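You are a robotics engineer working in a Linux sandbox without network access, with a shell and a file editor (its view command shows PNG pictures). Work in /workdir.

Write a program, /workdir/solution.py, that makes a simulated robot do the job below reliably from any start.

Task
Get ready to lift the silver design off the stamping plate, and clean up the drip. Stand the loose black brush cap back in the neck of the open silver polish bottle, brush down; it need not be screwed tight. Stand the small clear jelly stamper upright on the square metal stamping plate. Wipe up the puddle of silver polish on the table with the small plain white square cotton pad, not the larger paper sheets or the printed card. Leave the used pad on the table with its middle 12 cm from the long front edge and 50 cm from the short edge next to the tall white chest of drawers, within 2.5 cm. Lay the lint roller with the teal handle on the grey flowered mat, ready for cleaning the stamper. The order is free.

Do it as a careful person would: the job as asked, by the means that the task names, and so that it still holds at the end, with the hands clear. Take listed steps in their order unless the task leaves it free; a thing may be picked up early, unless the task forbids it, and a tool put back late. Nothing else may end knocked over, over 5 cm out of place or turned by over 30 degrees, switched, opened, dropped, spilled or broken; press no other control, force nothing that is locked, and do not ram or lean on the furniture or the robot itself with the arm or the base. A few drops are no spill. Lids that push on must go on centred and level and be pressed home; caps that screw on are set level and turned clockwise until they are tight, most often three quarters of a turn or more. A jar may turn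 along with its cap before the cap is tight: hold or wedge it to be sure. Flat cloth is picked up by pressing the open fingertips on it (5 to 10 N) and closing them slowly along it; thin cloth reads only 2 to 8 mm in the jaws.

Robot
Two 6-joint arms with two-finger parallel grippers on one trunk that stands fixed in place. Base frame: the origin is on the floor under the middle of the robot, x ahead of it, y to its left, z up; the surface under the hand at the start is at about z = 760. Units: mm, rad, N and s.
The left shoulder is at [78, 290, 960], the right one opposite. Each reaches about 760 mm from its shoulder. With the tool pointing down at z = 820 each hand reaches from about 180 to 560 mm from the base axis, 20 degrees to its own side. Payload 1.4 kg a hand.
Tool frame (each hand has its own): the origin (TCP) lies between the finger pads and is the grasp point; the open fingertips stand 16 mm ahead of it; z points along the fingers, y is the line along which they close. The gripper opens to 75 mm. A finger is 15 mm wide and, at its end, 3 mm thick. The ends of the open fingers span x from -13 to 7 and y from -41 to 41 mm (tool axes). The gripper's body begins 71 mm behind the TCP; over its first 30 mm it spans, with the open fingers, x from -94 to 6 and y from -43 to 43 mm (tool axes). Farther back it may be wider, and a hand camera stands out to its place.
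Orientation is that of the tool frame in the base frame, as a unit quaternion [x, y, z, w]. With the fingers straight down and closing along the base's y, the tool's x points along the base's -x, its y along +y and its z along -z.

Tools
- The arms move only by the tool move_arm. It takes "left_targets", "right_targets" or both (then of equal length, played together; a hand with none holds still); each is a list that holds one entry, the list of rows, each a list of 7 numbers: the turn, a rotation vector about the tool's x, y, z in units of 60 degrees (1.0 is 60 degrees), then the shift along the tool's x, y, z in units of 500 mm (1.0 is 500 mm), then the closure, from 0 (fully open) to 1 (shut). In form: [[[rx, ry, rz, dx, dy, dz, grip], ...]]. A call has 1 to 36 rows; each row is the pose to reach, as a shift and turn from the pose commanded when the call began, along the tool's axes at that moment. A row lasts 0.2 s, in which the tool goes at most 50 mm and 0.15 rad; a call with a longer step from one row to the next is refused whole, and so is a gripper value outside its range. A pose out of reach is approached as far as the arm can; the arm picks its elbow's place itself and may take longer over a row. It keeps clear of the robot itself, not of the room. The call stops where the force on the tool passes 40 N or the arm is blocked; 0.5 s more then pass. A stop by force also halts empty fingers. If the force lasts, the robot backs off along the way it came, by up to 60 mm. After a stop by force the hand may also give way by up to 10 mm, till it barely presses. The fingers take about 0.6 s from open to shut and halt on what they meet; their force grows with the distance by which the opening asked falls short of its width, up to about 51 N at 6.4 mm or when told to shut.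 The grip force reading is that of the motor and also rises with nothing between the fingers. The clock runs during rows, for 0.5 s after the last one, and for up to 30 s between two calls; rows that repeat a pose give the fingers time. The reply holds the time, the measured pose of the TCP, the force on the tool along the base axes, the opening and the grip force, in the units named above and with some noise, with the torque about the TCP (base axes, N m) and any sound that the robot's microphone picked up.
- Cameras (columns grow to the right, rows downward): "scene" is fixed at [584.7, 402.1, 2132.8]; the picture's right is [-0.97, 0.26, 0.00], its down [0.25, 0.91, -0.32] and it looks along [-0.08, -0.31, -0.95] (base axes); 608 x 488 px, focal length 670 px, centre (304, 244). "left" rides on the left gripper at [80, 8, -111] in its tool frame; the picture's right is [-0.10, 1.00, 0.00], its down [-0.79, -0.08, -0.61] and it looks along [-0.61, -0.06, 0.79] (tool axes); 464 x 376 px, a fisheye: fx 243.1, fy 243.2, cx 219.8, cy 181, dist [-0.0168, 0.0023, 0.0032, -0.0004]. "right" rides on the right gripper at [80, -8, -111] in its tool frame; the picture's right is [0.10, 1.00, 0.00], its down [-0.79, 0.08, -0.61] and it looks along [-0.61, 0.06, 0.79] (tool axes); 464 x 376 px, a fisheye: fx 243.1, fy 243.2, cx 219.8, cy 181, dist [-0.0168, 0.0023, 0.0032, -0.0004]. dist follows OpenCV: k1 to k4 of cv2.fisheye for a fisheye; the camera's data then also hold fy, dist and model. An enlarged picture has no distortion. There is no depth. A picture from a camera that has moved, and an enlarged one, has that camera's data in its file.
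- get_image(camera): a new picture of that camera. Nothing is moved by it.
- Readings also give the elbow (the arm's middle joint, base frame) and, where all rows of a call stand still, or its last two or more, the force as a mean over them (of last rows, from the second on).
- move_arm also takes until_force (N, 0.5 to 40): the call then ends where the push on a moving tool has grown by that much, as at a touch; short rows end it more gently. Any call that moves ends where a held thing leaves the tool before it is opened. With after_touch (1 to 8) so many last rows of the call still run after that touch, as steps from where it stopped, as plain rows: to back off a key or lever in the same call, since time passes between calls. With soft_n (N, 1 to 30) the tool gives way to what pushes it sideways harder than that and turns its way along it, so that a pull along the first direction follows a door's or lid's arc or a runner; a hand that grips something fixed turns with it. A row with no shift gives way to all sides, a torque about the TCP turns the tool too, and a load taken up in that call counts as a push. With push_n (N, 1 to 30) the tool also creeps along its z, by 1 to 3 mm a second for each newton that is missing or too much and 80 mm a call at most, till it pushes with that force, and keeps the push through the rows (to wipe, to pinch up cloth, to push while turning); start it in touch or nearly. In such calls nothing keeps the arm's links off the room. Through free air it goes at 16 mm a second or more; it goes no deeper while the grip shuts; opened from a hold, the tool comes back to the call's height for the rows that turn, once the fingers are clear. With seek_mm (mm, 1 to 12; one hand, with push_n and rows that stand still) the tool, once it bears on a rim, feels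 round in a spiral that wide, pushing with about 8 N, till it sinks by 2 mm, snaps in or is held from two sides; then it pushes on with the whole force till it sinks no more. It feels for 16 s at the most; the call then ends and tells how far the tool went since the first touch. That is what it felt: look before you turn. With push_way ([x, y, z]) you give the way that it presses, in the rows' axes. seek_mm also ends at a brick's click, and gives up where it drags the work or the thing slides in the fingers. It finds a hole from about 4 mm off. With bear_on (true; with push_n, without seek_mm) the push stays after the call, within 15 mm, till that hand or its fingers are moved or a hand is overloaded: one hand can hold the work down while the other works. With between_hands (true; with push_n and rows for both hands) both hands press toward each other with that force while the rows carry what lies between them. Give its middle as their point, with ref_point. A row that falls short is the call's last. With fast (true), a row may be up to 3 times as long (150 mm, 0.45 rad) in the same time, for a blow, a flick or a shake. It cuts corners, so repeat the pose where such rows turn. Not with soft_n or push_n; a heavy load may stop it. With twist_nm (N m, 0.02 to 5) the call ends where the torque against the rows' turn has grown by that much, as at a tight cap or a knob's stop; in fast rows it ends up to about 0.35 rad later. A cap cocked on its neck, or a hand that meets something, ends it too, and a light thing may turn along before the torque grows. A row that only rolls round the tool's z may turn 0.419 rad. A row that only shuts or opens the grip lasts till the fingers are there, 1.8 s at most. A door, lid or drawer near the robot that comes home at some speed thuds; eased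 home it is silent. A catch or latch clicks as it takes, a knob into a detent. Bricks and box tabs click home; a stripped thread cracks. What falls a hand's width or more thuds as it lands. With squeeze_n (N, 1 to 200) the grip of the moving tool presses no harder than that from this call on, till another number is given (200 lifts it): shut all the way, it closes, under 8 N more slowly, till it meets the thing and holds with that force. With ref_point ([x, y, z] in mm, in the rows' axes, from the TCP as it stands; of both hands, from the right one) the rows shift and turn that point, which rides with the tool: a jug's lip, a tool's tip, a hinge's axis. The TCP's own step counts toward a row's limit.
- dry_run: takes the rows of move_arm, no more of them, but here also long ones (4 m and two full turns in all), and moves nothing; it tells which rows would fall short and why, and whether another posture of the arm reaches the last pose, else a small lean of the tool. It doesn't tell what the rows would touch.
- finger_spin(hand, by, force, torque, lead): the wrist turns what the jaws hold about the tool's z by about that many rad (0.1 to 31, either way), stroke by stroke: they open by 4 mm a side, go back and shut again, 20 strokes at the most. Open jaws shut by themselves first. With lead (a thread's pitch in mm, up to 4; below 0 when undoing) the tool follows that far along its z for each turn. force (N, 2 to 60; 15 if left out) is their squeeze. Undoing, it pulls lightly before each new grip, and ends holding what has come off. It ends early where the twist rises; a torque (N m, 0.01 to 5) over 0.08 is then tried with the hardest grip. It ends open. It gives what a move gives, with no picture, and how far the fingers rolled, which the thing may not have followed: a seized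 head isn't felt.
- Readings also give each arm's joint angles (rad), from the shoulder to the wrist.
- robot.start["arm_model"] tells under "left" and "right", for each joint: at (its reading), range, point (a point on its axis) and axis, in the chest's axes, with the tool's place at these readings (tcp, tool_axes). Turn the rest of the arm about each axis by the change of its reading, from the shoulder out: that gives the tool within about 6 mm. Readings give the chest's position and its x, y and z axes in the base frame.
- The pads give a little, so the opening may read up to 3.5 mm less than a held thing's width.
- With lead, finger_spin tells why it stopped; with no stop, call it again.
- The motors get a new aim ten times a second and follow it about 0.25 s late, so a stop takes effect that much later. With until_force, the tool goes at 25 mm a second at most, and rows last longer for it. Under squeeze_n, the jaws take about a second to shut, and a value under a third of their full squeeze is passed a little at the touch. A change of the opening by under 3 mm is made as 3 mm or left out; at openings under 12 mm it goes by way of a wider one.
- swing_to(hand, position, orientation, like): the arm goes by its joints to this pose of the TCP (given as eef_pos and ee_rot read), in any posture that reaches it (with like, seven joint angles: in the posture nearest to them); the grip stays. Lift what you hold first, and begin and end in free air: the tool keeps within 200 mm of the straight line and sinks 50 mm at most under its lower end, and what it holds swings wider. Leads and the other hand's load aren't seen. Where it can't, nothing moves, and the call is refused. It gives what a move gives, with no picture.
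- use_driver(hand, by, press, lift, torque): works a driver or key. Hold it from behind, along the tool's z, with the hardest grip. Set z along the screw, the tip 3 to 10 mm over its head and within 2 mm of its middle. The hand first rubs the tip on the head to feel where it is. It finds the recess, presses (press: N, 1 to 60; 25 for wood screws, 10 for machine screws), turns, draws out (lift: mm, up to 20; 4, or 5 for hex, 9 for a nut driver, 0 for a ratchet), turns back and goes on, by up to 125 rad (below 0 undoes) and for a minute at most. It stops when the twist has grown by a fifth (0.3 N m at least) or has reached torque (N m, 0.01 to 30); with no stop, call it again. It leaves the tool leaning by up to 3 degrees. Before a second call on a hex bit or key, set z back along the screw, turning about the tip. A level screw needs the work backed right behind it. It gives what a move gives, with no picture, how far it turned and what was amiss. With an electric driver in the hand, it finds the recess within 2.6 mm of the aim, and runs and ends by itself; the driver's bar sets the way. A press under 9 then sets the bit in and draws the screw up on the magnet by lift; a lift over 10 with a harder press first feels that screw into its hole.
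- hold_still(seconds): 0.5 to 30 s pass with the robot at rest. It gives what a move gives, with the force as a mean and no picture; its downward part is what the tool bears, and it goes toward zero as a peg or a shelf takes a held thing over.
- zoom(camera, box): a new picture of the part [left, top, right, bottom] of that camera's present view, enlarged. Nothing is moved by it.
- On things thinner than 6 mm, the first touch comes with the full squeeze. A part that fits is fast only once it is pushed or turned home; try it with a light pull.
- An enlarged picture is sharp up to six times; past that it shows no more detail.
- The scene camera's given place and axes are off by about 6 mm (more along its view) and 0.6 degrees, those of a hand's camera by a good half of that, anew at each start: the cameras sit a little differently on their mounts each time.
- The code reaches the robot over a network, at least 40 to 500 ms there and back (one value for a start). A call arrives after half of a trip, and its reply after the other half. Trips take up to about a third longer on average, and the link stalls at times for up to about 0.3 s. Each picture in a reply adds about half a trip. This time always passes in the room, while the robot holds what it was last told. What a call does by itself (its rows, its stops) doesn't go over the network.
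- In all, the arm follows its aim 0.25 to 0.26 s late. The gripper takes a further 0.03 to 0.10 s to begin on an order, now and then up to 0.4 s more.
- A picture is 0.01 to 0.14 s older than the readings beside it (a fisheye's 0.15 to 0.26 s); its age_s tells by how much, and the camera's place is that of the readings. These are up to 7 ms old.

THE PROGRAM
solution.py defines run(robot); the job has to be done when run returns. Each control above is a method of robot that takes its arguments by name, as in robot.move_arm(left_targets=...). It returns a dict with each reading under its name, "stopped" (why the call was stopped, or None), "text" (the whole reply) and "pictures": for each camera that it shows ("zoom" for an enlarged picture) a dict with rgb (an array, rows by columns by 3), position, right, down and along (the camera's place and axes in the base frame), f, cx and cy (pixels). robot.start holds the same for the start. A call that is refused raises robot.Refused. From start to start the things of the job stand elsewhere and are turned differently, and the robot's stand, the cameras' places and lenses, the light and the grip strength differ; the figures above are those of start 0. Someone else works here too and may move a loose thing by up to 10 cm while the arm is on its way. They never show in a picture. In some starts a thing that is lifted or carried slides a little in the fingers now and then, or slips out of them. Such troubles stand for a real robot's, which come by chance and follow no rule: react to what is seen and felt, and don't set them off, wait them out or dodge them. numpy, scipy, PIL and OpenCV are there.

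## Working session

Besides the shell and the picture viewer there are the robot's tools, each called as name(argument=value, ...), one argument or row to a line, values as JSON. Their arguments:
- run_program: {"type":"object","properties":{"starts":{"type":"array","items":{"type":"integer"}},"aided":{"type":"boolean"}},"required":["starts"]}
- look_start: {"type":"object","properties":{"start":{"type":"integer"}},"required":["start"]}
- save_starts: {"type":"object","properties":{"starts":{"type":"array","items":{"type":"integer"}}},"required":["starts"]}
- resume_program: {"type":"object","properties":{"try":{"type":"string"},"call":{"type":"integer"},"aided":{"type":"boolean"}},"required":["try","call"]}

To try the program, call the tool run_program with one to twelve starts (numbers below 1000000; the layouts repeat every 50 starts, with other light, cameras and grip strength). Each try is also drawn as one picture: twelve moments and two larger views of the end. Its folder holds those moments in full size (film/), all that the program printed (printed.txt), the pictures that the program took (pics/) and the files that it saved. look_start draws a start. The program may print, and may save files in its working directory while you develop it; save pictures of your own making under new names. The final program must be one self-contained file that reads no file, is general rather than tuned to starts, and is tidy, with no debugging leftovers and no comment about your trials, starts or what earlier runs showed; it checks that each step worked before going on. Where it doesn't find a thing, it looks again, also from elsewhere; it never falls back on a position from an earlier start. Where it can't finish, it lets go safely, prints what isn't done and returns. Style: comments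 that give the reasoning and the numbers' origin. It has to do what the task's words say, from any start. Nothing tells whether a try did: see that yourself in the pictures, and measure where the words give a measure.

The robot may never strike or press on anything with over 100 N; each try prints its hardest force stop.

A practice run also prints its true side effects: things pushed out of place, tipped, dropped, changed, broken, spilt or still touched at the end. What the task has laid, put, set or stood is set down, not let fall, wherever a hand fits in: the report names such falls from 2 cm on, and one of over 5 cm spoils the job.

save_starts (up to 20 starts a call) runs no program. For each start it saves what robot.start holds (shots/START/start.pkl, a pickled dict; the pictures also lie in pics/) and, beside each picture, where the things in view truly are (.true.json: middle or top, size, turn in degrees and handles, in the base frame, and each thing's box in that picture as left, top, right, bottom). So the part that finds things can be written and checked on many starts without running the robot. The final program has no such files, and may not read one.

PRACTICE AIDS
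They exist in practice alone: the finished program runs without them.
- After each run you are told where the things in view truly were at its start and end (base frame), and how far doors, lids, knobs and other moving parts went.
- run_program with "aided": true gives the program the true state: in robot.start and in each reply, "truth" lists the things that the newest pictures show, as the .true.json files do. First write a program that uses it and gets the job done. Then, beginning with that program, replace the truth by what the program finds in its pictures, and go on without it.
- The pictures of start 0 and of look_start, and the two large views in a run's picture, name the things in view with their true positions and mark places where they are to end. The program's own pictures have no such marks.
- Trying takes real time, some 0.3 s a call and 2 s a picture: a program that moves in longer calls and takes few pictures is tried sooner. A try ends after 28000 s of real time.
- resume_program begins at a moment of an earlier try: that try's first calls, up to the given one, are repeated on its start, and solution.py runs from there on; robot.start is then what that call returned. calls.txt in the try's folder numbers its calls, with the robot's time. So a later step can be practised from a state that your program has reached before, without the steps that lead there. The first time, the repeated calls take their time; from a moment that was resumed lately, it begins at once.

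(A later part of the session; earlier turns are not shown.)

run_program(
  starts=[38,39,88,89,138,139],
  aided=true,
)

```text
start 38: the program ran to its end; ended at 1113 s after 646 calls; force stops 0; side effects: none; picture: runs/058_start38/film.png
truly, at the start (base frame, mm): polish brush cap middle [655.0, -110.0, 770.0], turned -13.0 degrees; silver stamping polish middle [636.0, -2.0, 785.0], turned 70.0 degrees; jelly stamper middle [706.0, 13.0, 784.0], turned -173.0 degrees; penguin stamping plate middle [672.0, -90.0, 762.0], turned 82.0 degrees; cotton pad middle [389.0, -35.0, 761.0], its own corners [[383.0, 3.0, 761.0], [350.0, -41.0, 761.0], [394.0, -74.0, 761.0], [427.0, -30.0, 761.0]], 100% lying open; table front strip top [463.0, 103.0, 760.0], turned -135.0 degrees; lint roller middle [691.0, 372.0, 783.0], turned 146.0 degrees; flowered work mat middle [670.0, -105.0, 761.0], turned -135.0 degrees; polish brush cap middle [424.0, -219.0, 798.0], turned -160.0 degrees; polish brush cap middle [389.0, -269.0, 798.0], turned -146.0 degrees; blue stamping polish middle [424.0, -219.0, 783.0], turned -160.0 degrees; polish brush cap middle [346.0, -318.0, 798.0], turned -104.0 degrees; white stamping polish middle [389.0, -269.0, 783.0], turned -146.0 degrees; polish brush cap middle [470.0, -272.0, 798.0], turned -132.0 degrees; polish brush cap middle [435.0, -322.0, 798.0], turned -118.0 degrees; gel polish bottle middle [346.0, -318.0, 783.0], turned -104.0 degrees
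truly, at the end (base frame, mm): polish brush cap middle [655.0, -110.0, 770.0], turned -13.0 degrees; silver stamping polish middle [636.0, -2.0, 785.0], turned 70.0 degrees; jelly stamper middle [706.0, 13.0, 784.0], turned -173.0 degrees; penguin stamping plate middle [672.0, -90.0, 762.0], turned 82.0 degrees; cotton pad middle [278.0, -78.0, 761.0], its own corners [[269.0, -41.0, 761.0], [241.0, -88.0, 761.0], [287.0, -115.0, 761.0], [316.0, -68.0, 761.0]], 100% lying open; table front strip top [463.0, 103.0, 760.0], turned -135.0 degrees; lint roller middle [691.0, 372.0, 783.0], turned 146.0 degrees; flowered work mat middle [670.0, -105.0, 761.0], turned -135.0 degrees; mixer power key middle [344.0, -520.0, 782.0], slid to -0.0 (shut 0.0, open 2.0); mixer cup middle [375.0, -559.0, 818.0], slid to -0.0 (shut 0.0, open 3.0); remover bottle middle [311.0, -679.0, 826.0], turned -147.0 degrees; vortex mixer middle [370.0, -554.0, 785.0], turned -135.0 degrees; polish brush cap middle [346.0, -318.0, 798.0], turned -104.0 degrees; gel polish bottle middle [346.0, -318.0, 783.0], turned -104.0 degrees; polish brush cap middle [389.0, -269.0, 798.0], turned -146.0 degrees; polish brush cap middle [435.0, -322.0, 798.0], turned -118.0 degrees
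truly, parts that move: mixer cup slides from 0 (shut) to 3 (open) mm: -0 at the start, -0 to -0 on the way, -0 at the end; mixer power key slides from 0 (shut) to 2 (open) mm: -0 at the start, -0 to -0 on the way, -0 at the end; jelly stamper head slides from 0 (shut) to 4 (open) mm: -0 at the start, -0 to -0 on the way, -0 at the end; sticky roll turns from 0 (shut) to 360 (open) degrees: -0 at the start, -0 to -0 on the way, -0 at the end
Could not stand the brush cap in the bottle this time: neither arm can take the brush cap to its place
Could not stand the brush cap in the bottle this time: neither arm can take the brush cap to its place
Could not stand the stamper on the plate this time: neither arm can take the stamper to its place
Could not stand the stamper on the plate this time: neither arm can take the stamper to its place
Could not lay the lint roller on the mat this time: neither arm can take the lint roller to its place
Could not lay the lint roller on the mat this time: neither arm can take the lint roller to its place
Could not wipe up the puddle this time: the cotton pad is not where it was
Could not leave the pad at its place this time: the cotton pad is not where it was
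Could not leave the pad at its place this time: the cotton pad is not where it was
Could not stand the brush cap in the bottle this time: neither arm can take the brush cap to its place
Could not stand the brush cap in the bottle this time: neither arm can take the brush cap to its place
Could not stand the stamper on the plate this time: neither arm can take the stamper to its place
Could not stand the stamper on the plate this time: neither arm can take the stamper to its place
Could not lay the lint roller on the mat this time: neither arm can take the lint roller to its place
Could not lay the lint roller on the mat this time: neither arm can take the lint roller to its place
Could not stand the brush cap in the bottle this time: neither arm can take the brush cap to its place
Could not stand the brush cap in the bottle this time: neither arm can take the brush cap to its place
Could not stand the stamper on the plate this time: neither arm can take the stamper to its place
Could not stand the stamper on the plate this time: neither arm can take the stamper to its place
Could not lay the lint roller on the mat this time: neither arm can take the lint roller to its place
Could not lay the lint roller on the mat this time: neither arm can take the lint roller to its place
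Not done: stand the brush cap in the bottle; stand the stamper on the plate; lay the lint roller on the mat
calls 646 time None real 1861s goal err [ 0.7 -6.6]

start 39: the program ran to its end; ended at 890 s after 433 calls; force stops 0; side effects: none; picture: runs/058_start39/film.png
truly, at the start (base frame, mm): polish brush cap middle [655.0, -110.0, 770.0], turned -13.0 degrees; silver stamping polish middle [643.0, -7.0, 785.0], turned 62.0 degrees; jelly stamper middle [728.0, -13.0, 784.0], turned -117.0 degrees; penguin stamping plate middle [672.0, -90.0, 762.0], turned 82.0 degrees; cotton pad middle [389.0, -35.0, 761.0], its own corners [[383.0, 3.0, 761.0], [350.0, -41.0, 761.0], [394.0, -74.0, 761.0], [427.0, -30.0, 761.0]], 100% lying open; table front strip top [463.0, 103.0, 760.0], turned -135.0 degrees; lint roller middle [573.0, 288.0, 783.0], turned -72.0 degrees; flowered work mat middle [670.0, -105.0, 761.0], turned -135.0 degrees; polish brush cap middle [424.0, -219.0, 798.0], turned -160.0 degrees; polish brush cap middle [389.0, -269.0, 798.0], turned -146.0 degrees; polish brush cap middle [347.0, -318.0, 798.0], turned -104.0 degrees; blue stamping polish middle [424.0, -219.0, 783.0], turned -160.0 degrees; white stamping polish middle [389.0, -269.0, 783.0], turned -146.0 degrees; gel polish bottle middle [347.0, -318.0, 783.0], turned -104.0 degrees; polish brush cap middle [470.0, -272.0, 798.0], turned -132.0 degrees; polish brush cap middle [435.0, -322.0, 798.0], turned -118.0 degrees
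truly, at the end (base frame, mm): polish brush cap middle [655.0, -110.0, 770.0], turned -13.0 degrees; silver stamping polish middle [643.0, -7.0, 785.0], turned 62.0 degrees; jelly stamper middle [728.0, -13.0, 784.0], turned -117.0 degrees; penguin stamping plate middle [672.0, -90.0, 762.0], turned 82.0 degrees; cotton pad middle [278.0, -65.0, 761.0], its own corners [[259.0, -32.0, 761.0], [245.0, -85.0, 761.0], [298.0, -98.0, 761.0], [311.0, -45.0, 761.0]], 100% lying open; table front strip top [463.0, 103.0, 760.0], turned -135.0 degrees; lint roller middle [534.0, -142.0, 784.0], turned -82.0 degrees; flowered work mat middle [670.0, -105.0, 761.0], turned -135.0 degrees; remover bottle cap middle [311.0, -679.0, 888.0], turned -147.0 degrees; mixer cup middle [375.0, -559.0, 818.0], slid to -0.0 (shut 0.0, open 3.0); remover bottle middle [311.0, -679.0, 826.0], turned -147.0 degrees; vortex mixer middle [370.0, -554.0, 785.0], turned -135.0 degrees; polish brush cap middle [347.0, -318.0, 798.0], turned -104.0 degrees; gel polish bottle middle [347.0, -318.0, 783.0], turned -104.0 degrees; polish brush cap middle [389.0, -269.0, 798.0], turned -146.0 degrees; polish brush cap middle [435.0, -322.0, 798.0], turned -118.0 degrees
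truly, parts that move: mixer cup slides from 0 (shut) to 3 (open) mm: -0 at the start, -0 to -0 on the way, -0 at the end; mixer power key slides from 0 (shut) to 2 (open) mm: -0 at the start, -0 to -0 on the way, -0 at the end; jelly stamper head slides from 0 (shut) to 4 (open) mm: -0 at the start, -0 to -0 on the way, -0 at the end; sticky roll turns from 0 (shut) to 360 (open) degrees: -0 at the start, -0 to 17.1 on the way, 14.5 at the end
Could not stand the brush cap in the bottle this time: neither arm can take the brush cap to its place
Could not stand the brush cap in the bottle this time: neither arm can take the brush cap to its place
Could not stand the stamper on the plate this time: neither arm can take the stamper to its place
Could not stand the stamper on the plate this time: neither arm can take the stamper to its place
Could not stand the brush cap in the bottle this time: neither arm can take the brush cap to its place
Could not stand the brush cap in the bottle this time: neither arm can take the brush cap to its place
Could not stand the stamper on the plate this time: neither arm can take the stamper to its place
Could not stand the stamper on the plate this time: neither arm can take the stamper to its place
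Could not stand the brush cap in the bottle this time: neither arm can take the brush cap to its place
Could not stand the brush cap in the bottle this time: neither arm can take the brush cap to its place
Could not stand the stamper on the plate this time: neither arm can take the stamper to its place
Could not stand the stamper on the plate this time: neither arm can take the stamper to its place
Not done: stand the brush cap in the bottle; stand the stamper on the plate
calls 433 time None real 1486s goal err [-0.8 -0.1]

start 88: the program ran to its end; ended at 840 s after 613 calls; force stops 0; side effects: none; picture: runs/058_start88/film.png
truly, at the start (base frame, mm): polish brush cap middle [655.0, -110.0, 770.0], turned -13.0 degrees; silver stamping polish middle [636.0, -2.0, 785.0], turned 70.0 degrees; jelly stamper middle [706.0, 13.0, 784.0], turned -173.0 degrees; penguin stamping plate middle [672.0, -90.0, 762.0], turned 82.0 degrees; cotton pad middle [389.0, -35.0, 761.0], its own corners [[383.0, 3.0, 761.0], [350.0, -41.0, 761.0], [394.0, -74.0, 761.0], [427.0, -30.0, 761.0]], 100% lying open; table front strip top [463.0, 103.0, 760.0], turned -135.0 degrees; lint roller middle [691.0, 373.0, 783.0], turned 146.0 degrees; flowered work mat middle [670.0, -105.0, 761.0], turned -135.0 degrees; polish brush cap middle [424.0, -219.0, 798.0], turned -160.0 degrees; polish brush cap middle [389.0, -269.0, 798.0], turned -146.0 degrees; polish brush cap middle [347.0, -318.0, 798.0], turned -104.0 degrees; blue stamping polish middle [424.0, -219.0, 783.0], turned -160.0 degrees; white stamping polish middle [389.0, -269.0, 783.0], turned -146.0 degrees; polish brush cap middle [470.0, -272.0, 798.0], turned -132.0 degrees; gel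 polish bottle middle [347.0, -318.0, 783.0], turned -104.0 degrees; polish brush cap middle [435.0, -322.0, 798.0], turned -118.0 degrees
truly, at the end (base frame, mm): polish brush cap middle [655.0, -110.0, 770.0], turned -13.0 degrees; silver stamping polish middle [636.0, -2.0, 785.0], turned 70.0 degrees; jelly stamper middle [706.0, 13.0, 784.0], turned -173.0 degrees; penguin stamping plate middle [672.0, -90.0, 762.0], turned 82.0 degrees; cotton pad middle [281.0, -68.0, 761.0], its own corners [[275.0, -30.0, 761.0], [243.0, -74.0, 761.0], [287.0, -105.0, 761.0], [319.0, -61.0, 761.0]], 100% lying open; table front strip top [463.0, 103.0, 760.0], turned -135.0 degrees; lint roller middle [691.0, 373.0, 783.0], turned 146.0 degrees; flowered work mat middle [670.0, -105.0, 761.0], turned -135.0 degrees; remover bottle cap middle [311.0, -679.0, 888.0], turned -147.0 degrees; mixer cup middle [375.0, -559.0, 818.0], slid to -0.0 (shut 0.0, open 3.0); remover bottle middle [311.0, -679.0, 826.0], turned -147.0 degrees; vortex mixer middle [370.0, -554.0, 785.0], turned -135.0 degrees; polish brush cap middle [347.0, -318.0, 798.0], turned -104.0 degrees; gel polish bottle middle [347.0, -318.0, 783.0], turned -104.0 degrees; polish brush cap middle [389.0, -269.0, 798.0], turned -146.0 degrees; polish brush cap middle [435.0, -322.0, 798.0], turned -118.0 degrees
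truly, parts that move: mixer cup slides from 0 (shut) to 3 (open) mm: -0 at the start, -0 to -0 on the way, -0 at the end; mixer power key slides from 0 (shut) to 2 (open) mm: -0 at the start, -0 to -0 on the way, -0 at the end; dispenser lid turns from 0 (shut) to 125 (open) degrees: 0 at the start, 0 to 0 on the way, 0 at the end; jelly stamper head slides from 0 (shut) to 4 (open) mm: -0 at the start, -0 to -0 on the way, -0 at the end; sticky roll turns from 0 (shut) to 360 (open) degrees: -0 at the start, -0 to -0 on the way, -0 at the end
Could not stand the brush cap in the bottle this time: neither arm can take the brush cap to its place
Could not stand the brush cap in the bottle this time: neither arm can take the brush cap to its place
Could not stand the stamper on the plate this time: neither arm can take the stamper to its place
Could not stand the stamper on the plate this time: neither arm can take the stamper to its place
Could not lay the lint roller on the mat this time: neither arm can take the lint roller to its place
Could not lay the lint roller on the mat this time: neither arm can take the lint roller to its place
Could not stand the brush cap in the bottle this time: neither arm can take the brush cap to its place
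Could not stand the brush cap in the bottle this time: neither arm can take the brush cap to its place
Could not stand the stamper on the plate this time: neither arm can take the stamper to its place
Could not stand the stamper on the plate this time: neither arm can take the stamper to its place
Could not lay the lint roller on the mat this time: neither arm can take the lint roller to its place
Could not lay the lint roller on the mat this time: neither arm can take the lint roller to its place
Could not stand the brush cap in the bottle this time: neither arm can take the brush cap to its place
Could not stand the brush cap in the bottle this time: neither arm can take the brush cap to its place
Could not stand the stamper on the plate this time: neither arm can take the stamper to its place
Could not stand the stamper on the plate this time: neither arm can take the stamper to its place
Could not lay the lint roller on the mat this time: neither arm can take the lint roller to its place
Could not lay the lint roller on the mat this time: neither arm can take the lint roller to its place
Not done: stand the brush cap in the bottle; stand the stamper on the plate; lay the lint roller on the mat
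calls 613 time None real 1695s goal err [-1.1 -4. ]

start 89: the program ran to its end; ended at 639 s after 368 calls; force stops 0; side effects: none; picture: runs/058_start89/film.png
truly, at the start (base frame, mm): polish brush cap middle [655.0, -110.0, 770.0], turned -13.0 degrees; silver stamping polish middle [643.0, -7.0, 785.0], turned 62.0 degrees; jelly stamper middle [728.0, -13.0, 784.0], turned -117.0 degrees; penguin stamping plate middle [672.0, -90.0, 762.0], turned 82.0 degrees; cotton pad middle [389.0, -35.0, 761.0], its own corners [[383.0, 3.0, 761.0], [350.0, -41.0, 761.0], [394.0, -74.0, 761.0], [427.0, -30.0, 761.0]], 100% lying open; table front strip top [463.0, 103.0, 760.0], turned -135.0 degrees; lint roller middle [573.0, 288.0, 783.0], turned -72.0 degrees; flowered work mat middle [670.0, -105.0, 761.0], turned -135.0 degrees; polish brush cap middle [424.0, -219.0, 798.0], turned -160.0 degrees; polish brush cap middle [389.0, -269.0, 798.0], turned -146.0 degrees; blue stamping polish middle [424.0, -219.0, 783.0], turned -160.0 degrees; polish brush cap middle [347.0, -318.0, 798.0], turned -104.0 degrees; white stamping polish middle [389.0, -269.0, 783.0], turned -146.0 degrees; polish brush cap middle [470.0, -272.0, 798.0], turned -132.0 degrees; gel polish bottle middle [347.0, -318.0, 783.0], turned -104.0 degrees; polish brush cap middle [435.0, -322.0, 798.0], turned -118.0 degrees
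truly, at the end (base frame, mm): polish brush cap middle [655.0, -110.0, 770.0], turned -13.0 degrees; silver stamping polish middle [643.0, -7.0, 785.0], turned 62.0 degrees; jelly stamper middle [728.0, -13.0, 784.0], turned -117.0 degrees; penguin stamping plate middle [672.0, -90.0, 762.0], turned 82.0 degrees; cotton pad middle [282.0, -78.0, 761.0], its own corners [[270.0, -41.0, 761.0], [245.0, -90.0, 761.0], [294.0, -114.0, 761.0], [318.0, -65.0, 761.0]], 100% lying open; table front strip top [463.0, 103.0, 760.0], turned -135.0 degrees; lint roller middle [541.0, -137.0, 784.0], turned -83.0 degrees; flowered work mat middle [670.0, -105.0, 761.0], turned -135.0 degrees; remover bottle cap middle [311.0, -679.0, 888.0], turned -147.0 degrees; mixer power key middle [344.0, -520.0, 782.0], slid to -0.0 (shut 0.0, open 2.0); mixer cup middle [375.0, -559.0, 818.0], slid to -0.0 (shut 0.0, open 3.0); remover bottle middle [311.0, -679.0, 826.0], turned -147.0 degrees; vortex mixer middle [370.0, -554.0, 785.0], turned -135.0 degrees; polish brush cap middle [347.0, -318.0, 798.0], turned -104.0 degrees; gel polish bottle middle [347.0, -318.0, 783.0], turned -104.0 degrees; polish brush cap middle [389.0, -269.0, 798.0], turned -146.0 degrees
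truly, parts that move: mixer cup slides from 0 (shut) to 3 (open) mm: -0 at the start, -0 to -0 on the way, -0 at the end; mixer power key slides from 0 (shut) to 2 (open) mm: -0 at the start, -0 to -0 on the way, -0 at the end; jelly stamper head slides from 0 (shut) to 4 (open) mm: -0 at the start, -0 to -0 on the way, -0 at the end; sticky roll turns from 0 (shut) to 360 (open) degrees: -0 at the start, -0 to 10.9 on the way, 6.3 at the end
Could not stand the brush cap in the bottle this time: neither arm can take the brush cap to its place
Could not stand the brush cap in the bottle this time: neither arm can take the brush cap to its place
Could not stand the stamper on the plate this time: neither arm can take the stamper to its place
Could not stand the stamper on the plate this time: neither arm can take the stamper to its place
Could not stand the brush cap in the bottle this time: neither arm can take the brush cap to its place
Could not stand the brush cap in the bottle this time: neither arm can take the brush cap to its place
Could not stand the stamper on the plate this time: neither arm can take the stamper to its place
Could not stand the stamper on the plate this time: neither arm can take the stamper to its place
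Could not stand the brush cap in the bottle this time: neither arm can take the brush cap to its place
Could not stand the brush cap in the bottle this time: neither arm can take the brush cap to its place
Could not stand the stamper on the plate this time: neither arm can take the stamper to its place
Could not stand the stamper on the plate this time: neither arm can take the stamper to its place
Not done: stand the brush cap in the bottle; stand the stamper on the plate
calls 368 time None real 1138s goal err [-0.2 -1. ]

start 138: the program ran to its end; ended at 1101 s after 589 calls; force stops 0; side effects: none; picture: runs/058_start138/film.png
truly, at the start (base frame, mm): polish brush cap middle [655.0, -110.0, 770.0], turned -13.0 degrees; silver stamping polish middle [636.0, -2.0, 785.0], turned 70.0 degrees; jelly stamper middle [706.0, 13.0, 784.0], turned -173.0 degrees; penguin stamping plate middle [672.0, -90.0, 762.0], turned 82.0 degrees; cotton pad middle [389.0, -35.0, 761.0], its own corners [[383.0, 3.0, 761.0], [350.0, -41.0, 761.0], [394.0, -74.0, 761.0], [427.0, -30.0, 761.0]], 100% lying open; table front strip top [463.0, 103.0, 760.0], turned -135.0 degrees; lint roller middle [691.0, 373.0, 783.0], turned 146.0 degrees; flowered work mat middle [670.0, -105.0, 761.0], turned -135.0 degrees; polish brush cap middle [424.0, -219.0, 798.0], turned -160.0 degrees; polish brush cap middle [389.0, -269.0, 798.0], turned -146.0 degrees; polish brush cap middle [347.0, -318.0, 798.0], turned -104.0 degrees; blue stamping polish middle [424.0, -219.0, 783.0], turned -160.0 degrees; white stamping polish middle [389.0, -269.0, 783.0], turned -146.0 degrees; polish brush cap middle [470.0, -272.0, 798.0], turned -132.0 degrees; gel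 polish bottle middle [347.0, -318.0, 783.0], turned -104.0 degrees; polish brush cap middle [435.0, -322.0, 798.0], turned -118.0 degrees
truly, at the end (base frame, mm): polish brush cap middle [655.0, -110.0, 770.0], turned -13.0 degrees; silver stamping polish middle [636.0, -2.0, 785.0], turned 70.0 degrees; jelly stamper middle [706.0, 13.0, 784.0], turned -173.0 degrees; penguin stamping plate middle [672.0, -90.0, 762.0], turned 82.0 degrees; cotton pad middle [281.0, -72.0, 761.0], its own corners [[292.0, -36.0, 761.0], [246.0, -60.0, 761.0], [269.0, -109.0, 761.0], [313.0, -82.0, 765.0]], 100% lying open; table front strip top [463.0, 103.0, 760.0], turned -135.0 degrees; lint roller middle [691.0, 373.0, 783.0], turned 146.0 degrees; flowered work mat middle [670.0, -105.0, 761.0], turned -135.0 degrees; remover bottle cap middle [311.0, -679.0, 888.0], turned -147.0 degrees; mixer cup middle [375.0, -559.0, 818.0], slid to -0.0 (shut 0.0, open 3.0); remover bottle middle [311.0, -679.0, 826.0], turned -147.0 degrees; vortex mixer middle [370.0, -554.0, 785.0], turned -135.0 degrees; polish brush cap middle [347.0, -318.0, 798.0], turned -104.0 degrees; gel polish bottle middle [347.0, -318.0, 783.0], turned -104.0 degrees; polish brush cap middle [389.0, -269.0, 798.0], turned -146.0 degrees; polish brush cap middle [435.0, -322.0, 798.0], turned -118.0 degrees
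truly, parts that move: mixer cup slides from 0 (shut) to 3 (open) mm: -0 at the start, -0 to -0 on the way, -0 at the end; mixer power key slides from 0 (shut) to 2 (open) mm: -0 at the start, -0 to -0 on the way, -0 at the end; jelly stamper head slides from 0 (shut) to 4 (open) mm: -0 at the start, -0 to -0 on the way, -0 at the end; sticky roll turns from 0 (shut) to 360 (open) degrees: -0 at the start, -0 to -0 on the way, -0 at the end
Could not stand the brush cap in the bottle this time: neither arm can take the brush cap to its place
Could not stand the brush cap in the bottle this time: neither arm can take the brush cap to its place
Could not stand the stamper on the plate this time: neither arm can take the stamper to its place
Could not stand the stamper on the plate this time: neither arm can take the stamper to its place
Could not lay the lint roller on the mat this time: neither arm can take the lint roller to its place
Could not lay the lint roller on the mat this time: neither arm can take the lint roller to its place
Could not wipe up the puddle this time: the right arm was stopped: out of reach
Could not leave the pad at its place this time: the cotton pad is not where it was
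Could not leave the pad at its place this time: the cotton pad is not where it was
Could not stand the brush cap in the bottle this time: neither arm can take the brush cap to its place
Could not stand the brush cap in the bottle this time: neither arm can take the brush cap to its place
Could not stand the stamper on the plate this time: neither arm can take the stamper to its place
Could not stand the stamper on the plate this time: neither arm can take the stamper to its place
Could not lay the lint roller on the mat this time: neither arm can take the lint roller to its place
Could not lay the lint roller on the mat this time: neither arm can take the lint roller to its place
Could not leave the pad at its place this time: the cotton pad is not where it was
Could not stand the brush cap in the bottle this time: neither arm can take the brush cap to its place
Could not stand the brush cap in the bottle this time: neither arm can take the brush cap to its place
Could not stand the stamper on the plate this time: neither arm can take the stamper to its place
Could not stand the stamper on the plate this time: neither arm can take the stamper to its place
Could not lay the lint roller on the mat this time: neither arm can take the lint roller to its place
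Could not lay the lint roller on the mat this time: neither arm can take the lint roller to its place
Not done: stand the brush cap in the bottle; stand the stamper on the plate; lay the lint roller on the mat
calls 589 time None real 1809s goal err [-0.2 -3.1]

start 139: the program ran to its end; ended at 891 s after 406 calls; force stops 0; side effects: none; picture: runs/058_start139/film.png
truly, at the start (base frame, mm): polish brush cap middle [655.0, -110.0, 770.0], turned -13.0 degrees; silver stamping polish middle [643.0, -7.0, 785.0], turned 62.0 degrees; jelly stamper middle [728.0, -13.0, 784.0], turned -117.0 degrees; penguin stamping plate middle [672.0, -90.0, 762.0], turned 82.0 degrees; cotton pad middle [389.0, -35.0, 761.0], its own corners [[383.0, 3.0, 761.0], [350.0, -41.0, 761.0], [394.0, -74.0, 761.0], [427.0, -30.0, 761.0]], 100% lying open; table front strip top [463.0, 103.0, 760.0], turned -135.0 degrees; lint roller middle [573.0, 288.0, 783.0], turned -72.0 degrees; flowered work mat middle [670.0, -105.0, 761.0], turned -135.0 degrees; polish brush cap middle [424.0, -219.0, 798.0], turned -160.0 degrees; polish brush cap middle [389.0, -269.0, 798.0], turned -146.0 degrees; blue stamping polish middle [424.0, -219.0, 783.0], turned -160.0 degrees; polish brush cap middle [346.0, -318.0, 798.0], turned -104.0 degrees; white stamping polish middle [389.0, -269.0, 783.0], turned -146.0 degrees; polish brush cap middle [470.0, -272.0, 798.0], turned -132.0 degrees; gel polish bottle middle [346.0, -318.0, 783.0], turned -104.0 degrees; polish brush cap middle [435.0, -322.0, 798.0], turned -118.0 degrees
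truly, at the end (base frame, mm): polish brush cap middle [655.0, -110.0, 770.0], turned -13.0 degrees; silver stamping polish middle [643.0, -7.0, 785.0], turned 62.0 degrees; jelly stamper middle [728.0, -13.0, 784.0], turned -117.0 degrees; penguin stamping plate middle [672.0, -90.0, 762.0], turned 81.0 degrees; cotton pad middle [276.0, -61.0, 761.0], its own corners [[272.0, -23.0, 761.0], [238.0, -66.0, 761.0], [281.0, -100.0, 761.0], [315.0, -57.0, 761.0]], 100% lying open; table front strip top [463.0, 103.0, 760.0], turned -135.0 degrees; lint roller middle [535.0, -145.0, 784.0], turned -82.0 degrees; flowered work mat middle [670.0, -105.0, 761.0], turned -135.0 degrees; remover bottle cap middle [311.0, -679.0, 888.0], turned -147.0 degrees; mixer cup middle [375.0, -559.0, 818.0], slid to -0.0 (shut 0.0, open 3.0); remover bottle middle [311.0, -679.0, 826.0], turned -147.0 degrees; vortex mixer middle [370.0, -554.0, 785.0], turned -135.0 degrees; polish brush cap middle [346.0, -318.0, 798.0], turned -104.0 degrees; gel polish bottle middle [346.0, -318.0, 783.0], turned -104.0 degrees; polish brush cap middle [389.0, -269.0, 798.0], turned -146.0 degrees; polish brush cap middle [435.0, -322.0, 798.0], turned -118.0 degrees
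truly, parts that move: mixer cup slides from 0 (shut) to 3 (open) mm: -0 at the start, -0 to -0 on the way, -0 at the end; mixer power key slides from 0 (shut) to 2 (open) mm: -0 at the start, -0 to -0 on the way, -0 at the end; jelly stamper head slides from 0 (shut) to 4 (open) mm: -0 at the start, -0 to -0 on the way, -0 at the end; sticky roll turns from 0 (shut) to 360 (open) degrees: -0 at the start, -0 to 22.5 on the way, 16.2 at the end
Could not stand the brush cap in the bottle this time: neither arm can take the brush cap to its place
Could not stand the brush cap in the bottle this time: neither arm can take the brush cap to its place
Could not stand the stamper on the plate this time: neither arm can take the stamper to its place
Could not stand the stamper on the plate this time: neither arm can take the stamper to its place
Could not stand the brush cap in the bottle this time: neither arm can take the brush cap to its place
Could not stand the brush cap in the bottle this time: neither arm can take the brush cap to its place
Could not stand the stamper on the plate this time: neither arm can take the stamper to its place
Could not stand the stamper on the plate this time: neither arm can take the stamper to its place
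Could not stand the brush cap in the bottle this time: neither arm can take the brush cap to its place
Could not stand the brush cap in the bottle this time: neither arm can take the brush cap to its place
Could not stand the stamper on the plate this time: neither arm can take the stamper to its place
Could not stand the stamper on the plate this time: neither arm can take the stamper to its place
Not done: stand the brush cap in the bottle; stand the stamper on the plate
calls 406 time None real 1477s goal err [ 2.4 -0.3]
```

```bash
cd /workdir && wc -l src/*.py && cat src/g_errand.py
```

```text
  323 src/a_core.py
  130 src/b_outline.py
  310 src/c_arm.py
  100 src/d_plan.py
  251 src/e_things.py
  151 src/f_survey.py
  451 src/g_errand.py
  345 src/h_job.py
 2061 total


# ---------------------------------------------------------------- moving a thing

def frame(x):
    """The origin (on the floor) and axes of a thing at a place."""
    return lifted(x, 0.0), turn(2, x[..., 2] if x.shape[-1] > 2 else 0 * x[..., 0])


def compose(outer, inner):
    return outer[0] + (outer[1] @ inner[0][..., None])[..., 0], outer[1] @ inner[1]


def pick_out(arrays, index):
    return tuple(a[index] for a in arrays)


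def sight(arm, shape, x, reach):
    """A thing's place as the hand camera shows it, within reach mm of x."""
    points = np.concatenate(shape.lines(x, arm.camera().C))
    view = arm.enlarged(points, 10 + 2 * reach) if shape.radius < 20 else arm.picture()
    x, score = max((shape.fit(view, x, r) for r in {min(reach, 3), reach}), key=lambda fit: fit[1])
    if score < shape.least_close * (1 if reach > 3 else 0.75):  # a narrow search has fewer look-alikes
        raise Trouble(f"{shape.name} is not where it was")
    return x


class Errand:
    """Takes a thing from its place to a goal, with the arm and the grip that suit both ends.

    A grip is a pose of the tool in the thing's own frame, a goal is a place for that frame; grips()
    and goals() give many of each, with their costs. BALLS is the thing's shape in its frame.
    """

    PLUMB = 10.0  # the last part of the way down, which has to be vertical
    PARTING = 50.0  # the opening for letting go; the hand sways by some millimetres as it rises
    SLIDE = 18.0  # how far the thing may slide between the pads and still be held
    DOUBT = (0.05, 0.05, 0.08, 0.1)  # against a slide across, between and along the line of sight, and a turn

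    def __init__(self, arms, survey):
        self.survey, self.x = survey, survey[self.SHAPE]
        self.obstacles = survey.obstacles(without=self.SHAPE)
        self.targets, self.holding = self.goals(), False
        options = []
        for arm in arms:
            *grips, cost = self.grips(arm)
            picks = compose(frame(self.x), grips)
            cost = cost + stretch(arm, *picks)
            ok = np.isfinite(cost)
            cost[ok] += crowding(arm, *pick_out(picks, ok), self.OPENING, self.obstacles)
            best = np.argsort(cost)[:min(np.isfinite(cost).sum(), 120)]
            options.append((*self.pair(arm, pick_out(grips, best), cost[best], frame(self.x)), arm))
        self.cost, self.grip, self.goal, self.arm = min(options, key=lambda option: option[0])
        if not np.isfinite(self.cost):
            raise Trouble(f"neither arm can take {self.SHAPE.name} to its place")

    def pair(self, arm, grips, cost, start):
        """The cheapest grip and goal, after their cost. Less turning of the joints is better."""
        *goals, extra = self.targets
        if not len(cost) or not len(extra):
            return np.inf, None, None
        i, j = combinations(np.arange(len(cost)), np.arange(len(extra)))
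        places = compose(pick_out(goals, j), pick_out(grips, i))
        way = arm.solve(*places)[0] - arm.solve(*compose(start, grips))[0][i]
        cost = cost[i] + extra[j] + stretch(arm, *places, self.PLUMB) + 0.06 * (way ** 2).sum(-1)
        total, k = cheapest(cost, lambda k: crowding(arm, *pick_out(places, k), self.PARTING, self.obstacles,
                                                     self.PLUMB))
        return total, pick_out(grips, i[k]), pick_out(goals, j[k])

    def run(self):
        self.base = frame(self.x)  # the frame over which the hand is
        self.take()
        self.carry()
        self.deliver()

    def over(self, height):
        p, R = compose(self.base, self.grip)
        return raised(self.arm, p, height), R

    def come_over(self):
        arm = self.arm
        arm.swing([arm.aside(300, 400, 0.5), arm.solve(*self.over(130))[0], arm.solve(*self.over(70))[0]],
                  opening=self.OPENING)
        arm.locate()

    def take(self):
        arm = self.arm
        self.come_over()
        for height, reach in ((35, 12), (16, 3)):
            self.x = sight(arm, self.SHAPE, self.x, reach)
            self.base = frame(self.x)
            arm.approach(*self.over(height))
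        arm.settle(self.over(7)[0], (2, 4))
        arm.settle(self.over(0)[0], (3, 1.2))
        self.grasp()

    def grasp(self):
        arm = self.arm
        self.holding = True
        arm.jaws(0, squeeze_n=self.SQUEEZE)
        self.check_hold()
        arm.locate()
        (p, R), (aimed, axes) = arm.pose(), compose(self.base, self.grip)
        self.regrip((p - aimed) @ axes * [1, 0, 1], rotvec(axes.T @ R)[1])  # closing centres it in y

    def regrip(self, shift, angle):
        """Notes that the tool has shifted on the thing, and turned about the line between its pads."""
        p, R = self.grip
        self.grip = p + R @ shift, R @ turn(1, angle)

    def check_hold(self):
        if not self.WIDTH[0] < self.arm.width() < self.WIDTH[1]:
            raise Trouble(f"{self.SHAPE.name} is not in the fingers as it should be")

    def outline(self, eye):
        return self.SHAPE.lines(0 * self.x, eye)

    def misleading(self, turns):
        """For turns in the fingers, whether the outline would fit the picture for a wrong reason."""
        return False

    def look_at_grip(self, *others):
        """Follows a slide or turn between the pads. Returns the picture, which also shows others."""
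        self.check_hold()
        arm, (p, R), eye = self.arm, self.grip, self.arm.mount[0]
        lines = [(line - p) @ R for line in self.outline(p + R @ eye)]
        here, axes = arm.pose()
        points = np.concatenate([here + np.concatenate(lines) @ axes.T, *others])
        view = arm.enlarged(points, 22) if np.ptp(arm.camera().pixels(points), axis=0).max() < 200 else arm.picture()
        along = unit(-eye * [1, 0, 1])
        ways = np.array([np.cross([0, 1, 0], along), [0, 1, 0], along])

        def score(v):  # faint outlines have look-alikes, so a change has to fit clearly better
            moved = [line @ turn(1, -v[:, 3]) + (v[:, :3] @ ways)[:, None] for line in lines]
            change = (v / [2.0, 0.7, 2.0, 0.06]) ** 2
            return edges.score(moved) - (change / (1 + change)) @ self.DOUBT - self.misleading(v[:, 3])

        slip = np.zeros(4)
        for blur, reach, step, halvings in ((0.6, [self.SLIDE, 0, self.SLIDE, 0.6], [0.7, 1, 3, 0.03], 0),
                                            (0.2, [0.8, 0.8, 3, 0.03], [0.2, 0.2, 1, 0.01], 2)):
            edges = Edges(view.placed(*arm.mount), max(1.2, blur * view.f[0] / 140))  # blur is in mm
            slip, quality = search(score, slip, reach, step, halvings)
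        if quality > 0.8 * self.SHAPE.least_close:  # the fingers hide a part
            self.regrip(-turn(1, -slip[3]) @ (slip[:3] @ ways), -slip[3])
        return view

    def travel(self, base):
        """Carries the thing to over another frame, as low as is clear, so that a slip does no harm."""
        arm, (p, R) = self.arm, self.grip
        load = np.column_stack([(self.BALLS[:, :3] - p) @ R, self.BALLS[:, 3]])
        balls = np.vstack([hand_shape(arm, self.WIDTH[1]), load])
        ends = [compose(b, self.grip) for b in (self.base, base)]
        heights = (26, 33, 42, 52, 65, 80, 100, 130)
        ways = [[arm.solve(raised(arm, p, height), R)[0] for p, R in ends] for height in heights]
        poses = [arm.true_pose(np.linspace(*q, 40)) for q in ways]  # the arm hangs some 8 mm below these
        gaps = np.array([clearance(balls, p - 8 * UP, R, self.obstacles + [TABLE]).min() for p, R in poses])
        k = np.argmax(gaps > min(7, gaps.max() - 1))
        arm.rise(max(self.over(heights[k])[0][2] - arm.pose()[0][2], 10))
        self.check_hold()
        self.base = base
        arm.swing(ways[k][1:], step=25)
        arm.locate()

    def carry(self):
        for _ in range(3):
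            self.travel((self.goal[0] + (self.PLUMB - 10) * UP, self.goal[1]))
            before = self.grip
            self.look_at_grip()
            if np.linalg.norm(rotvec(before[1].T @ self.grip[1])) < 0.12:
                return
            cost, _, goal = self.pair(self.arm, [a[None] for a in self.grip], np.zeros(1), self.base)
            if not np.isfinite(cost):
                break
            self.goal = goal
        raise Trouble(f"{self.SHAPE.name} has turned in the fingers")

    def deliver(self):
        self.set_down()

    def set_down(self):
        """Lowers the thing till it is aimed 2 mm into what it stands on; the soft arm takes that up.

        A hand that stays higher than that twice has met the ground early.
        """
        self.arm.approach(*self.over(12))
        self.look_at_grip()
        self.arm.settle(self.over(6)[0], (3, 4), 5)
        for _ in range(2):
            if self.arm.nudge(self.over(-2)[0])[2] < 3:
                break
        self.let_go()

    def let_go(self):
        self.arm.jaws(self.PARTING)
        self.holding = False

    def release(self):
        """Puts back what is still in the fingers."""
        if self.holding:
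            self.PARTING = self.OPENING
            with contextlib.suppress(Trouble):
                self.travel(frame(self.x))
                self.set_down()
        if self.holding:
            self.let_go()


def rod(places, radii, z):
    return np.array([(s, 0, z, r) for s, r in np.broadcast(places, radii)], float)


class StamperErrand(Errand):
    SHAPE, OPENING, SQUEEZE, WIDTH = STAMPER, 50.0, 20, (25, 37)
    BALLS = np.array([(0, 0, z, 18) for z in (775, 789, 803)], float)

    def grips(self, arm):
        """By its widest part, which is above its middle, so that it hangs upright."""
        azimuth, lean = combinations(np.radians(np.arange(0, 360, 7.5)), np.radians(np.arange(-50, 61, 5.0)))
        return np.tile(801 * UP, (len(lean), 1)), leaning(azimuth, lean), lean ** 2

    def goals(self):
        yaw = np.radians(np.arange(0, 360, 7.5))
        return np.tile(at_height(self.survey[PLATE], PLATE.z - MAT_Z), (len(yaw), 1)), turn(2, yaw), 0 * yaw

    def deliver(self):
        plate = sight(self.arm, PLATE, self.survey[PLATE], 3)
        self.base = at_height(plate, self.base[0][2]), self.base[1]
        self.set_down()


class RollerErrand(Errand):
    SHAPE, OPENING, SQUEEZE, WIDTH, PARTING = ROLLER, 44.0, 40, (10, 26), 44.0
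    BALLS = np.vstack([rod(np.arange(-96, 0, 12), 11, ROLLER.z), rod(np.arange(10, 97, 12), 23, ROLLER.z)])

    def grips(self, arm):
        """By the handle, near to the roll, which is the heavy end, and as deep as the table allows."""
        way, place, pitch, roll = combinations([1.0, -1.0], np.arange(-28.0, -71, -14),
                                               np.radians(np.arange(55, 136, 5)), np.radians(np.arange(-20, 21, 10)))
        R = turn(2, np.arccos(way)) @ grasp_axes(heading(0.0), -UP, pitch, roll)
        inward = unit(R[..., 2] * [0, 1, 1])
        tips = (FINGER[2:4] + [0, self.OPENING / 2 + 3, 0]) * [[[1, 1, 1]], [[1, -1, 1]]]
        lowest = (R[:, 2] @ tips.reshape(-1, 3).T).min(1)
        depth = (ROLLER.z + lowest - TABLE_Z - 4.5) / np.cos(roll)
        p = place[:, None] * heading(0.0) + ROLLER.z * UP + depth[:, None] * inward
        cost = (place / 70) ** 2 + (pitch - 1.6) ** 2 + (roll / 0.3) ** 2
        hand, (sheets, handle) = hand_shape(arm, self.WIDTH[0]), ROLLER.blocks(np.zeros(3))
        gap = np.minimum(clearance(hand, p, R, [sheets]), clearance(hand[hand[:, 2] < -50], p, R, [handle]))
        return p, R, np.where(gap > 6, cost, np.inf)

    def outline(self, eye):
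        """The hand hides the end that is not on its camera's side."""
        lines = super().outline(eye)
        return lines[3:6] if self.grip[1][0, 0] > 0 else lines[:3]

    def goals(self):
        """Places with the roll on the bare mat, the roomier the better.

        The handle is held off the ground by the roll, so at need it may jut over a sheet or the edge.
        """
        mat = self.survey.mat
        x, y, yaw = combinations(*(np.arange(-h, h, 8.0) for h in MAT_HALF), np.radians(np.arange(0, 360, 7.5)))
        origin = at_height(mat.centre, MAT_Z - TABLE_Z) + np.stack([x, y, 0 * x], -1) @ turn(2, mat.yaw).T
        points = origin[:, None] + self.BALLS[:, :1] * heading(yaw)[:, None]
        room = self.survey.bare_mat()(points) - self.BALLS[:, 3]
        ok = (room[:, self.BALLS[:, 0] > 0].min(1) > 7) & self.survey.on_mat(points, -15).all(1)
        ok[ok] = clearance(self.BALLS, origin[ok], turn(2, yaw[ok]), self.obstacles) > 8
        return origin[ok], turn(2, yaw[ok]), 4 * np.exp(-np.maximum(room[ok].min(1), -3) / 10)


class CapErrand(Errand):
    SHAPE, OPENING, SQUEEZE, WIDTH, PLUMB, SLIDE = CAP, 28.0, 20, (12, 19), 46.0, 10.0
    DOUBT = (0.05, 0.05, 0.15, 0.25)  # its mouth shows against the bottle's many rings
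    BALLS = np.vstack([rod([-10, 0, 10], 9, CAP.z), rod(np.arange(18, 44, 5), 3, CAP.z)])
    TOP = np.array([-CAP.radius, 0, CAP.z])
    lean = None  # once it is let go, how far its top is off the bottle's axis

    def grips(self, arm):
        """Slantwise from behind its top, so that the same grip can also hold it upright.

        The fingertips' corner comes 24 mm from the cap's mouth and 3.5 mm over the mat.
        """
        pitch, roll = combinations(np.radians(np.arange(40, 61, 2.0)), np.radians(np.arange(-20, 21, 2.5)))
        R = grasp_axes(heading(0.0), -UP, pitch, roll)
        inward = np.cos(pitch)[:, None] * R[..., 0] + np.sin(pitch)[:, None] * R[..., 2]
        drop = (5.5 - 11 * np.abs(np.sin(roll))) / np.cos(roll)
        p = self.TOP + [CAP_LENGTH - 24, 0, 0] + drop[:, None] * inward - R @ FINGER[3]
        return p, R, (roll / 0.35) ** 2 + ((pitch - 0.95) / 0.25) ** 2

    def goals(self):
        yaw = np.radians(np.arange(0, 360, 3.0))
        Q = turn(2, yaw) @ turn(1, np.pi / 2)
        return at_height(self.survey[BOTTLE], SEATED_Z) - Q @ self.TOP, Q, 0 * yaw

    def outline(self, eye):
        """Held, the cap hides its stem from the camera, and its sides merge with the fingers."""
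        axis = heading(0.0)
        return [arc(self.TOP + 0.8 * axis, axis, 8.0, eye, count=25),
                arc(self.TOP + CAP_LENGTH * axis, axis, CAP_RADIUS, eye, -1.2, 1.2, 25)]

    def misleading(self, turns):
        """With its top turned toward the camera, the arc of its mouth would fall on the top's ring."""
        return np.arccos(self.grip[1][0, 2]) - turns < 0.68

    def point(self, s):
        """In tool axes, the point of the cap's axis that is s from its top."""
        return (self.TOP + [s, 0, 0] - self.grip[0]) @ self.grip[1]

    def where(self, s):
        """That point, from the middle of the bottle's rim."""
        p, R = self.arm.pose()
        return p + R @ self.point(s) - at_height(self.bottle, NECK_Z)

    def steer(self, s, height, off):
        """Moves that point to a height over the rim, and off its middle; returns the miss."""
        return self.arm.nudge(at_height(self.bottle + off, NECK_Z + height), self.point(s))

    def bottle_outline(self):
        return np.concatenate(NECK.lines(self.bottle, self.arm.camera().C))

    def follow_bottle(self, view, shape, reach):
        place, score = shape.fit(view, self.bottle, reach)
        if score > shape.least_close:
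            self.bottle = place
        return score > shape.least_close

    def sight_bottle(self):
        """The neck shows between the fingers while the cap hangs beyond it and to the camera's side.

        Cap and neck are seen in one picture, so that the camera's own errors drop out.
        """
        arm = self.arm
        self.away = unit(self.bottle - arm.camera().C[:2])
        R = arm.pose()[1]
        R = spin(np.cross(R @ (self.point(1) - self.point(0)), -UP)) @ R
        off = 9 * self.away + 5 * np.sign(arm.mount[0][1]) * R[:2, 1]
        arm.approach(at_height(self.bottle, NECK_Z + 24) - R @ self.point(BRUSH_END), R)  # upright where it is to go in
        for reach in (4, 8, 12):
            for _ in range(3):
                if np.linalg.norm(self.steer(BRUSH_END, 20, off)[:2]) < 2:
                    break
            if self.follow_bottle(self.look_at_grip(self.bottle_outline()), NECK, reach):
                return
        raise Trouble("the open bottle is not where it was")

    def hover(self, s, off=0.0):
        """Brings the brush's end, or the cap's mouth, to just over the rim. Either has 1.3 mm of play.

        The arm's steps scatter by about as much, so it takes several; it ends after a good one.
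        They go down bit by bit, since the shoulder would lag by a centimetre if it had to reverse.
        Once the stem is in the neck, a wide step shifts the bottle, and the hand must not chase that far.
        """
        first = self.bottle
        for k, height in enumerate((17, 13, 10, 8, 7.5, 7, 6.5, 6, 5.5, 5, 4.5, 4, 4, 4, 4, 4, 4, 4)):
            self.steer(s, np.clip(self.where(s)[2], 3, height), off)
            if s == CAP_LENGTH:
                view = self.look_at_grip(self.bottle_outline())
                self.follow_bottle(view, UnderCap(view), 3)
            x, y, z = self.where(s)
            centred = np.linalg.norm(np.subtract((x, y), off)) < 0.4 + 0.025 * k
            if z < -4 or (z < 9 and (centred or np.linalg.norm(self.bottle - first) > 8)):
                return

    def feed_brush(self):
        """Where it comes to rest on the rim, it is tried nearer and farther; the camera tells that worst."""
        for off in np.outer([0, 1.2, -1.2], self.away):
            self.hover(BRUSH_END, off)
            for _ in range(2):
                if self.steer(BRUSH_END, -6.5, off)[2] < 3.5:
                    break
            self.look_at_grip()
            if self.where(BRUSH_END)[2] < -3:
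                return
            self.arm.rise(10)
            self.sight_bottle()
        raise Trouble("the brush does not find the bottle's neck")

    def look_at_lean(self):
        """In its place the cap stands straight. Caught on the rim, its top is 12 mm aside and 5 mm higher.

        The bottle may have shifted a little, so the cap's foot is fitted, too.
        """
        top = arc(at_height(self.bottle, SEATED_Z), UP, 22, self.arm.camera().C)
        view = self.arm.enlarged(np.concatenate([top, self.bottle_outline()]))
        mm = view.f[0] / np.linalg.norm(at_height(self.bottle, SEATED_Z - 15) - view.C)  # in pixels

        def score(v):  # by length, since a foreshortened outline finds look-alikes; all of it has 110 mm
            foot, lean = self.bottle + v[:, :2], v[:, 2:]
            top = lifted(foot + lean, SEATED_Z + 5 * (np.linalg.norm(lean, axis=-1) > STRAIGHT))
            axis = unit(lifted(foot + lean / 8, NECK_Z) - top)
            mouth = top + CAP_LENGTH * axis
            lines = [arc(top + 0.8 * axis, axis, 8.0, view.C, count=17),
                     *flanks(top + 3 * axis, mouth, CAP_RADIUS, view.C, 11),
                     arc(mouth, axis, CAP_RADIUS, view.C, -1.2, 1.2, 11)]
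            return edges.length(lines) / (110 * mm) - 0.004 * (v[:, :2] ** 2).sum(-1)

        found = np.zeros(4)
        for blur, reach, step in ((0.4, [4, 4, 16, 16], [1, 1, 0.7, 0.7]), (0.2, [1.5] * 4, [0.3] * 4)):
            edges = Edges(view, max(1.2, blur * mm))
            found, quality = search(score, found, reach, step)
        if quality < 0.38:
            raise Trouble("the brush cap is not to be seen on the bottle")
        self.bottle, self.lean = self.bottle + found[:2], found[2:]

    def deliver(self):
        """Lets the cap go just over the rim, brush inside; it sinks the last centimetre by itself.

        Pushed down, it would catch on the rim and drag the bottle.
        """
        self.bottle = self.survey[BOTTLE]
        self.sight_bottle()
        self.feed_brush()
        self.hover(CAP_LENGTH)
        self.let_go()
        self.lean = 12 * self.away  # till it is seen to be straight
        self.look_at_lean()


class CapPinch(CapErrand):
    """Rights a cap that has caught on the rim. It leans to the side to which it is off, so the
    fingers close gently along that line; that slides it over the neck, and it drops home.
    """

    OPENING = 56.0

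    def __init__(self, arms, survey, bottle, lean):
        self.bottle, self.lean, self.holding = bottle, lean, False
        azimuth, tilt = combinations(np.radians(np.arange(0, 360, 7.5)), np.radians(np.arange(0, 61, 7.5)))
        R = leaning(azimuth, tilt)
        p = at_height(-2 * unit(lean), SEATED_Z - 8) - R @ [-2, 0, 8]  # the pads' middle, 2 mm past the axis
        poses = compose(frame(bottle), (p, R))
        cost = (heading(azimuth)[:, :2] @ unit(lean) / 0.2) ** 2 + (tilt - 0.4) ** 2
        cost = np.array([cost + stretch(arm, *poses) + crowding(arm, *poses, self.OPENING, survey.obstacles())
                         for arm in arms])
        which, k = np.unravel_index(cost.argmin(), cost.shape)
        self.cost, self.arm, self.grip = cost.min(), arms[which], (p[k], R[k])
        if not np.isfinite(self.cost):
            raise Trouble("neither arm can get at the leaning brush cap")

    def run(self):
        arm, self.base, planned = self.arm, frame(self.bottle), unit(self.lean)
        self.come_over()
        arm.approach(*self.over(35))
        self.look_at_lean()
        self.base = frame(self.bottle)
        if self.lean @ planned > STRAIGHT:
            arm.approach(*self.over(20))
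            arm.settle(self.over(8)[0], (2, 4))
            arm.settle(self.over(0)[0], (1, 3), 5)
            arm.jaws(0, squeeze_n=3)
            arm.jaws(self.OPENING)
            self.look_at_lean()
```

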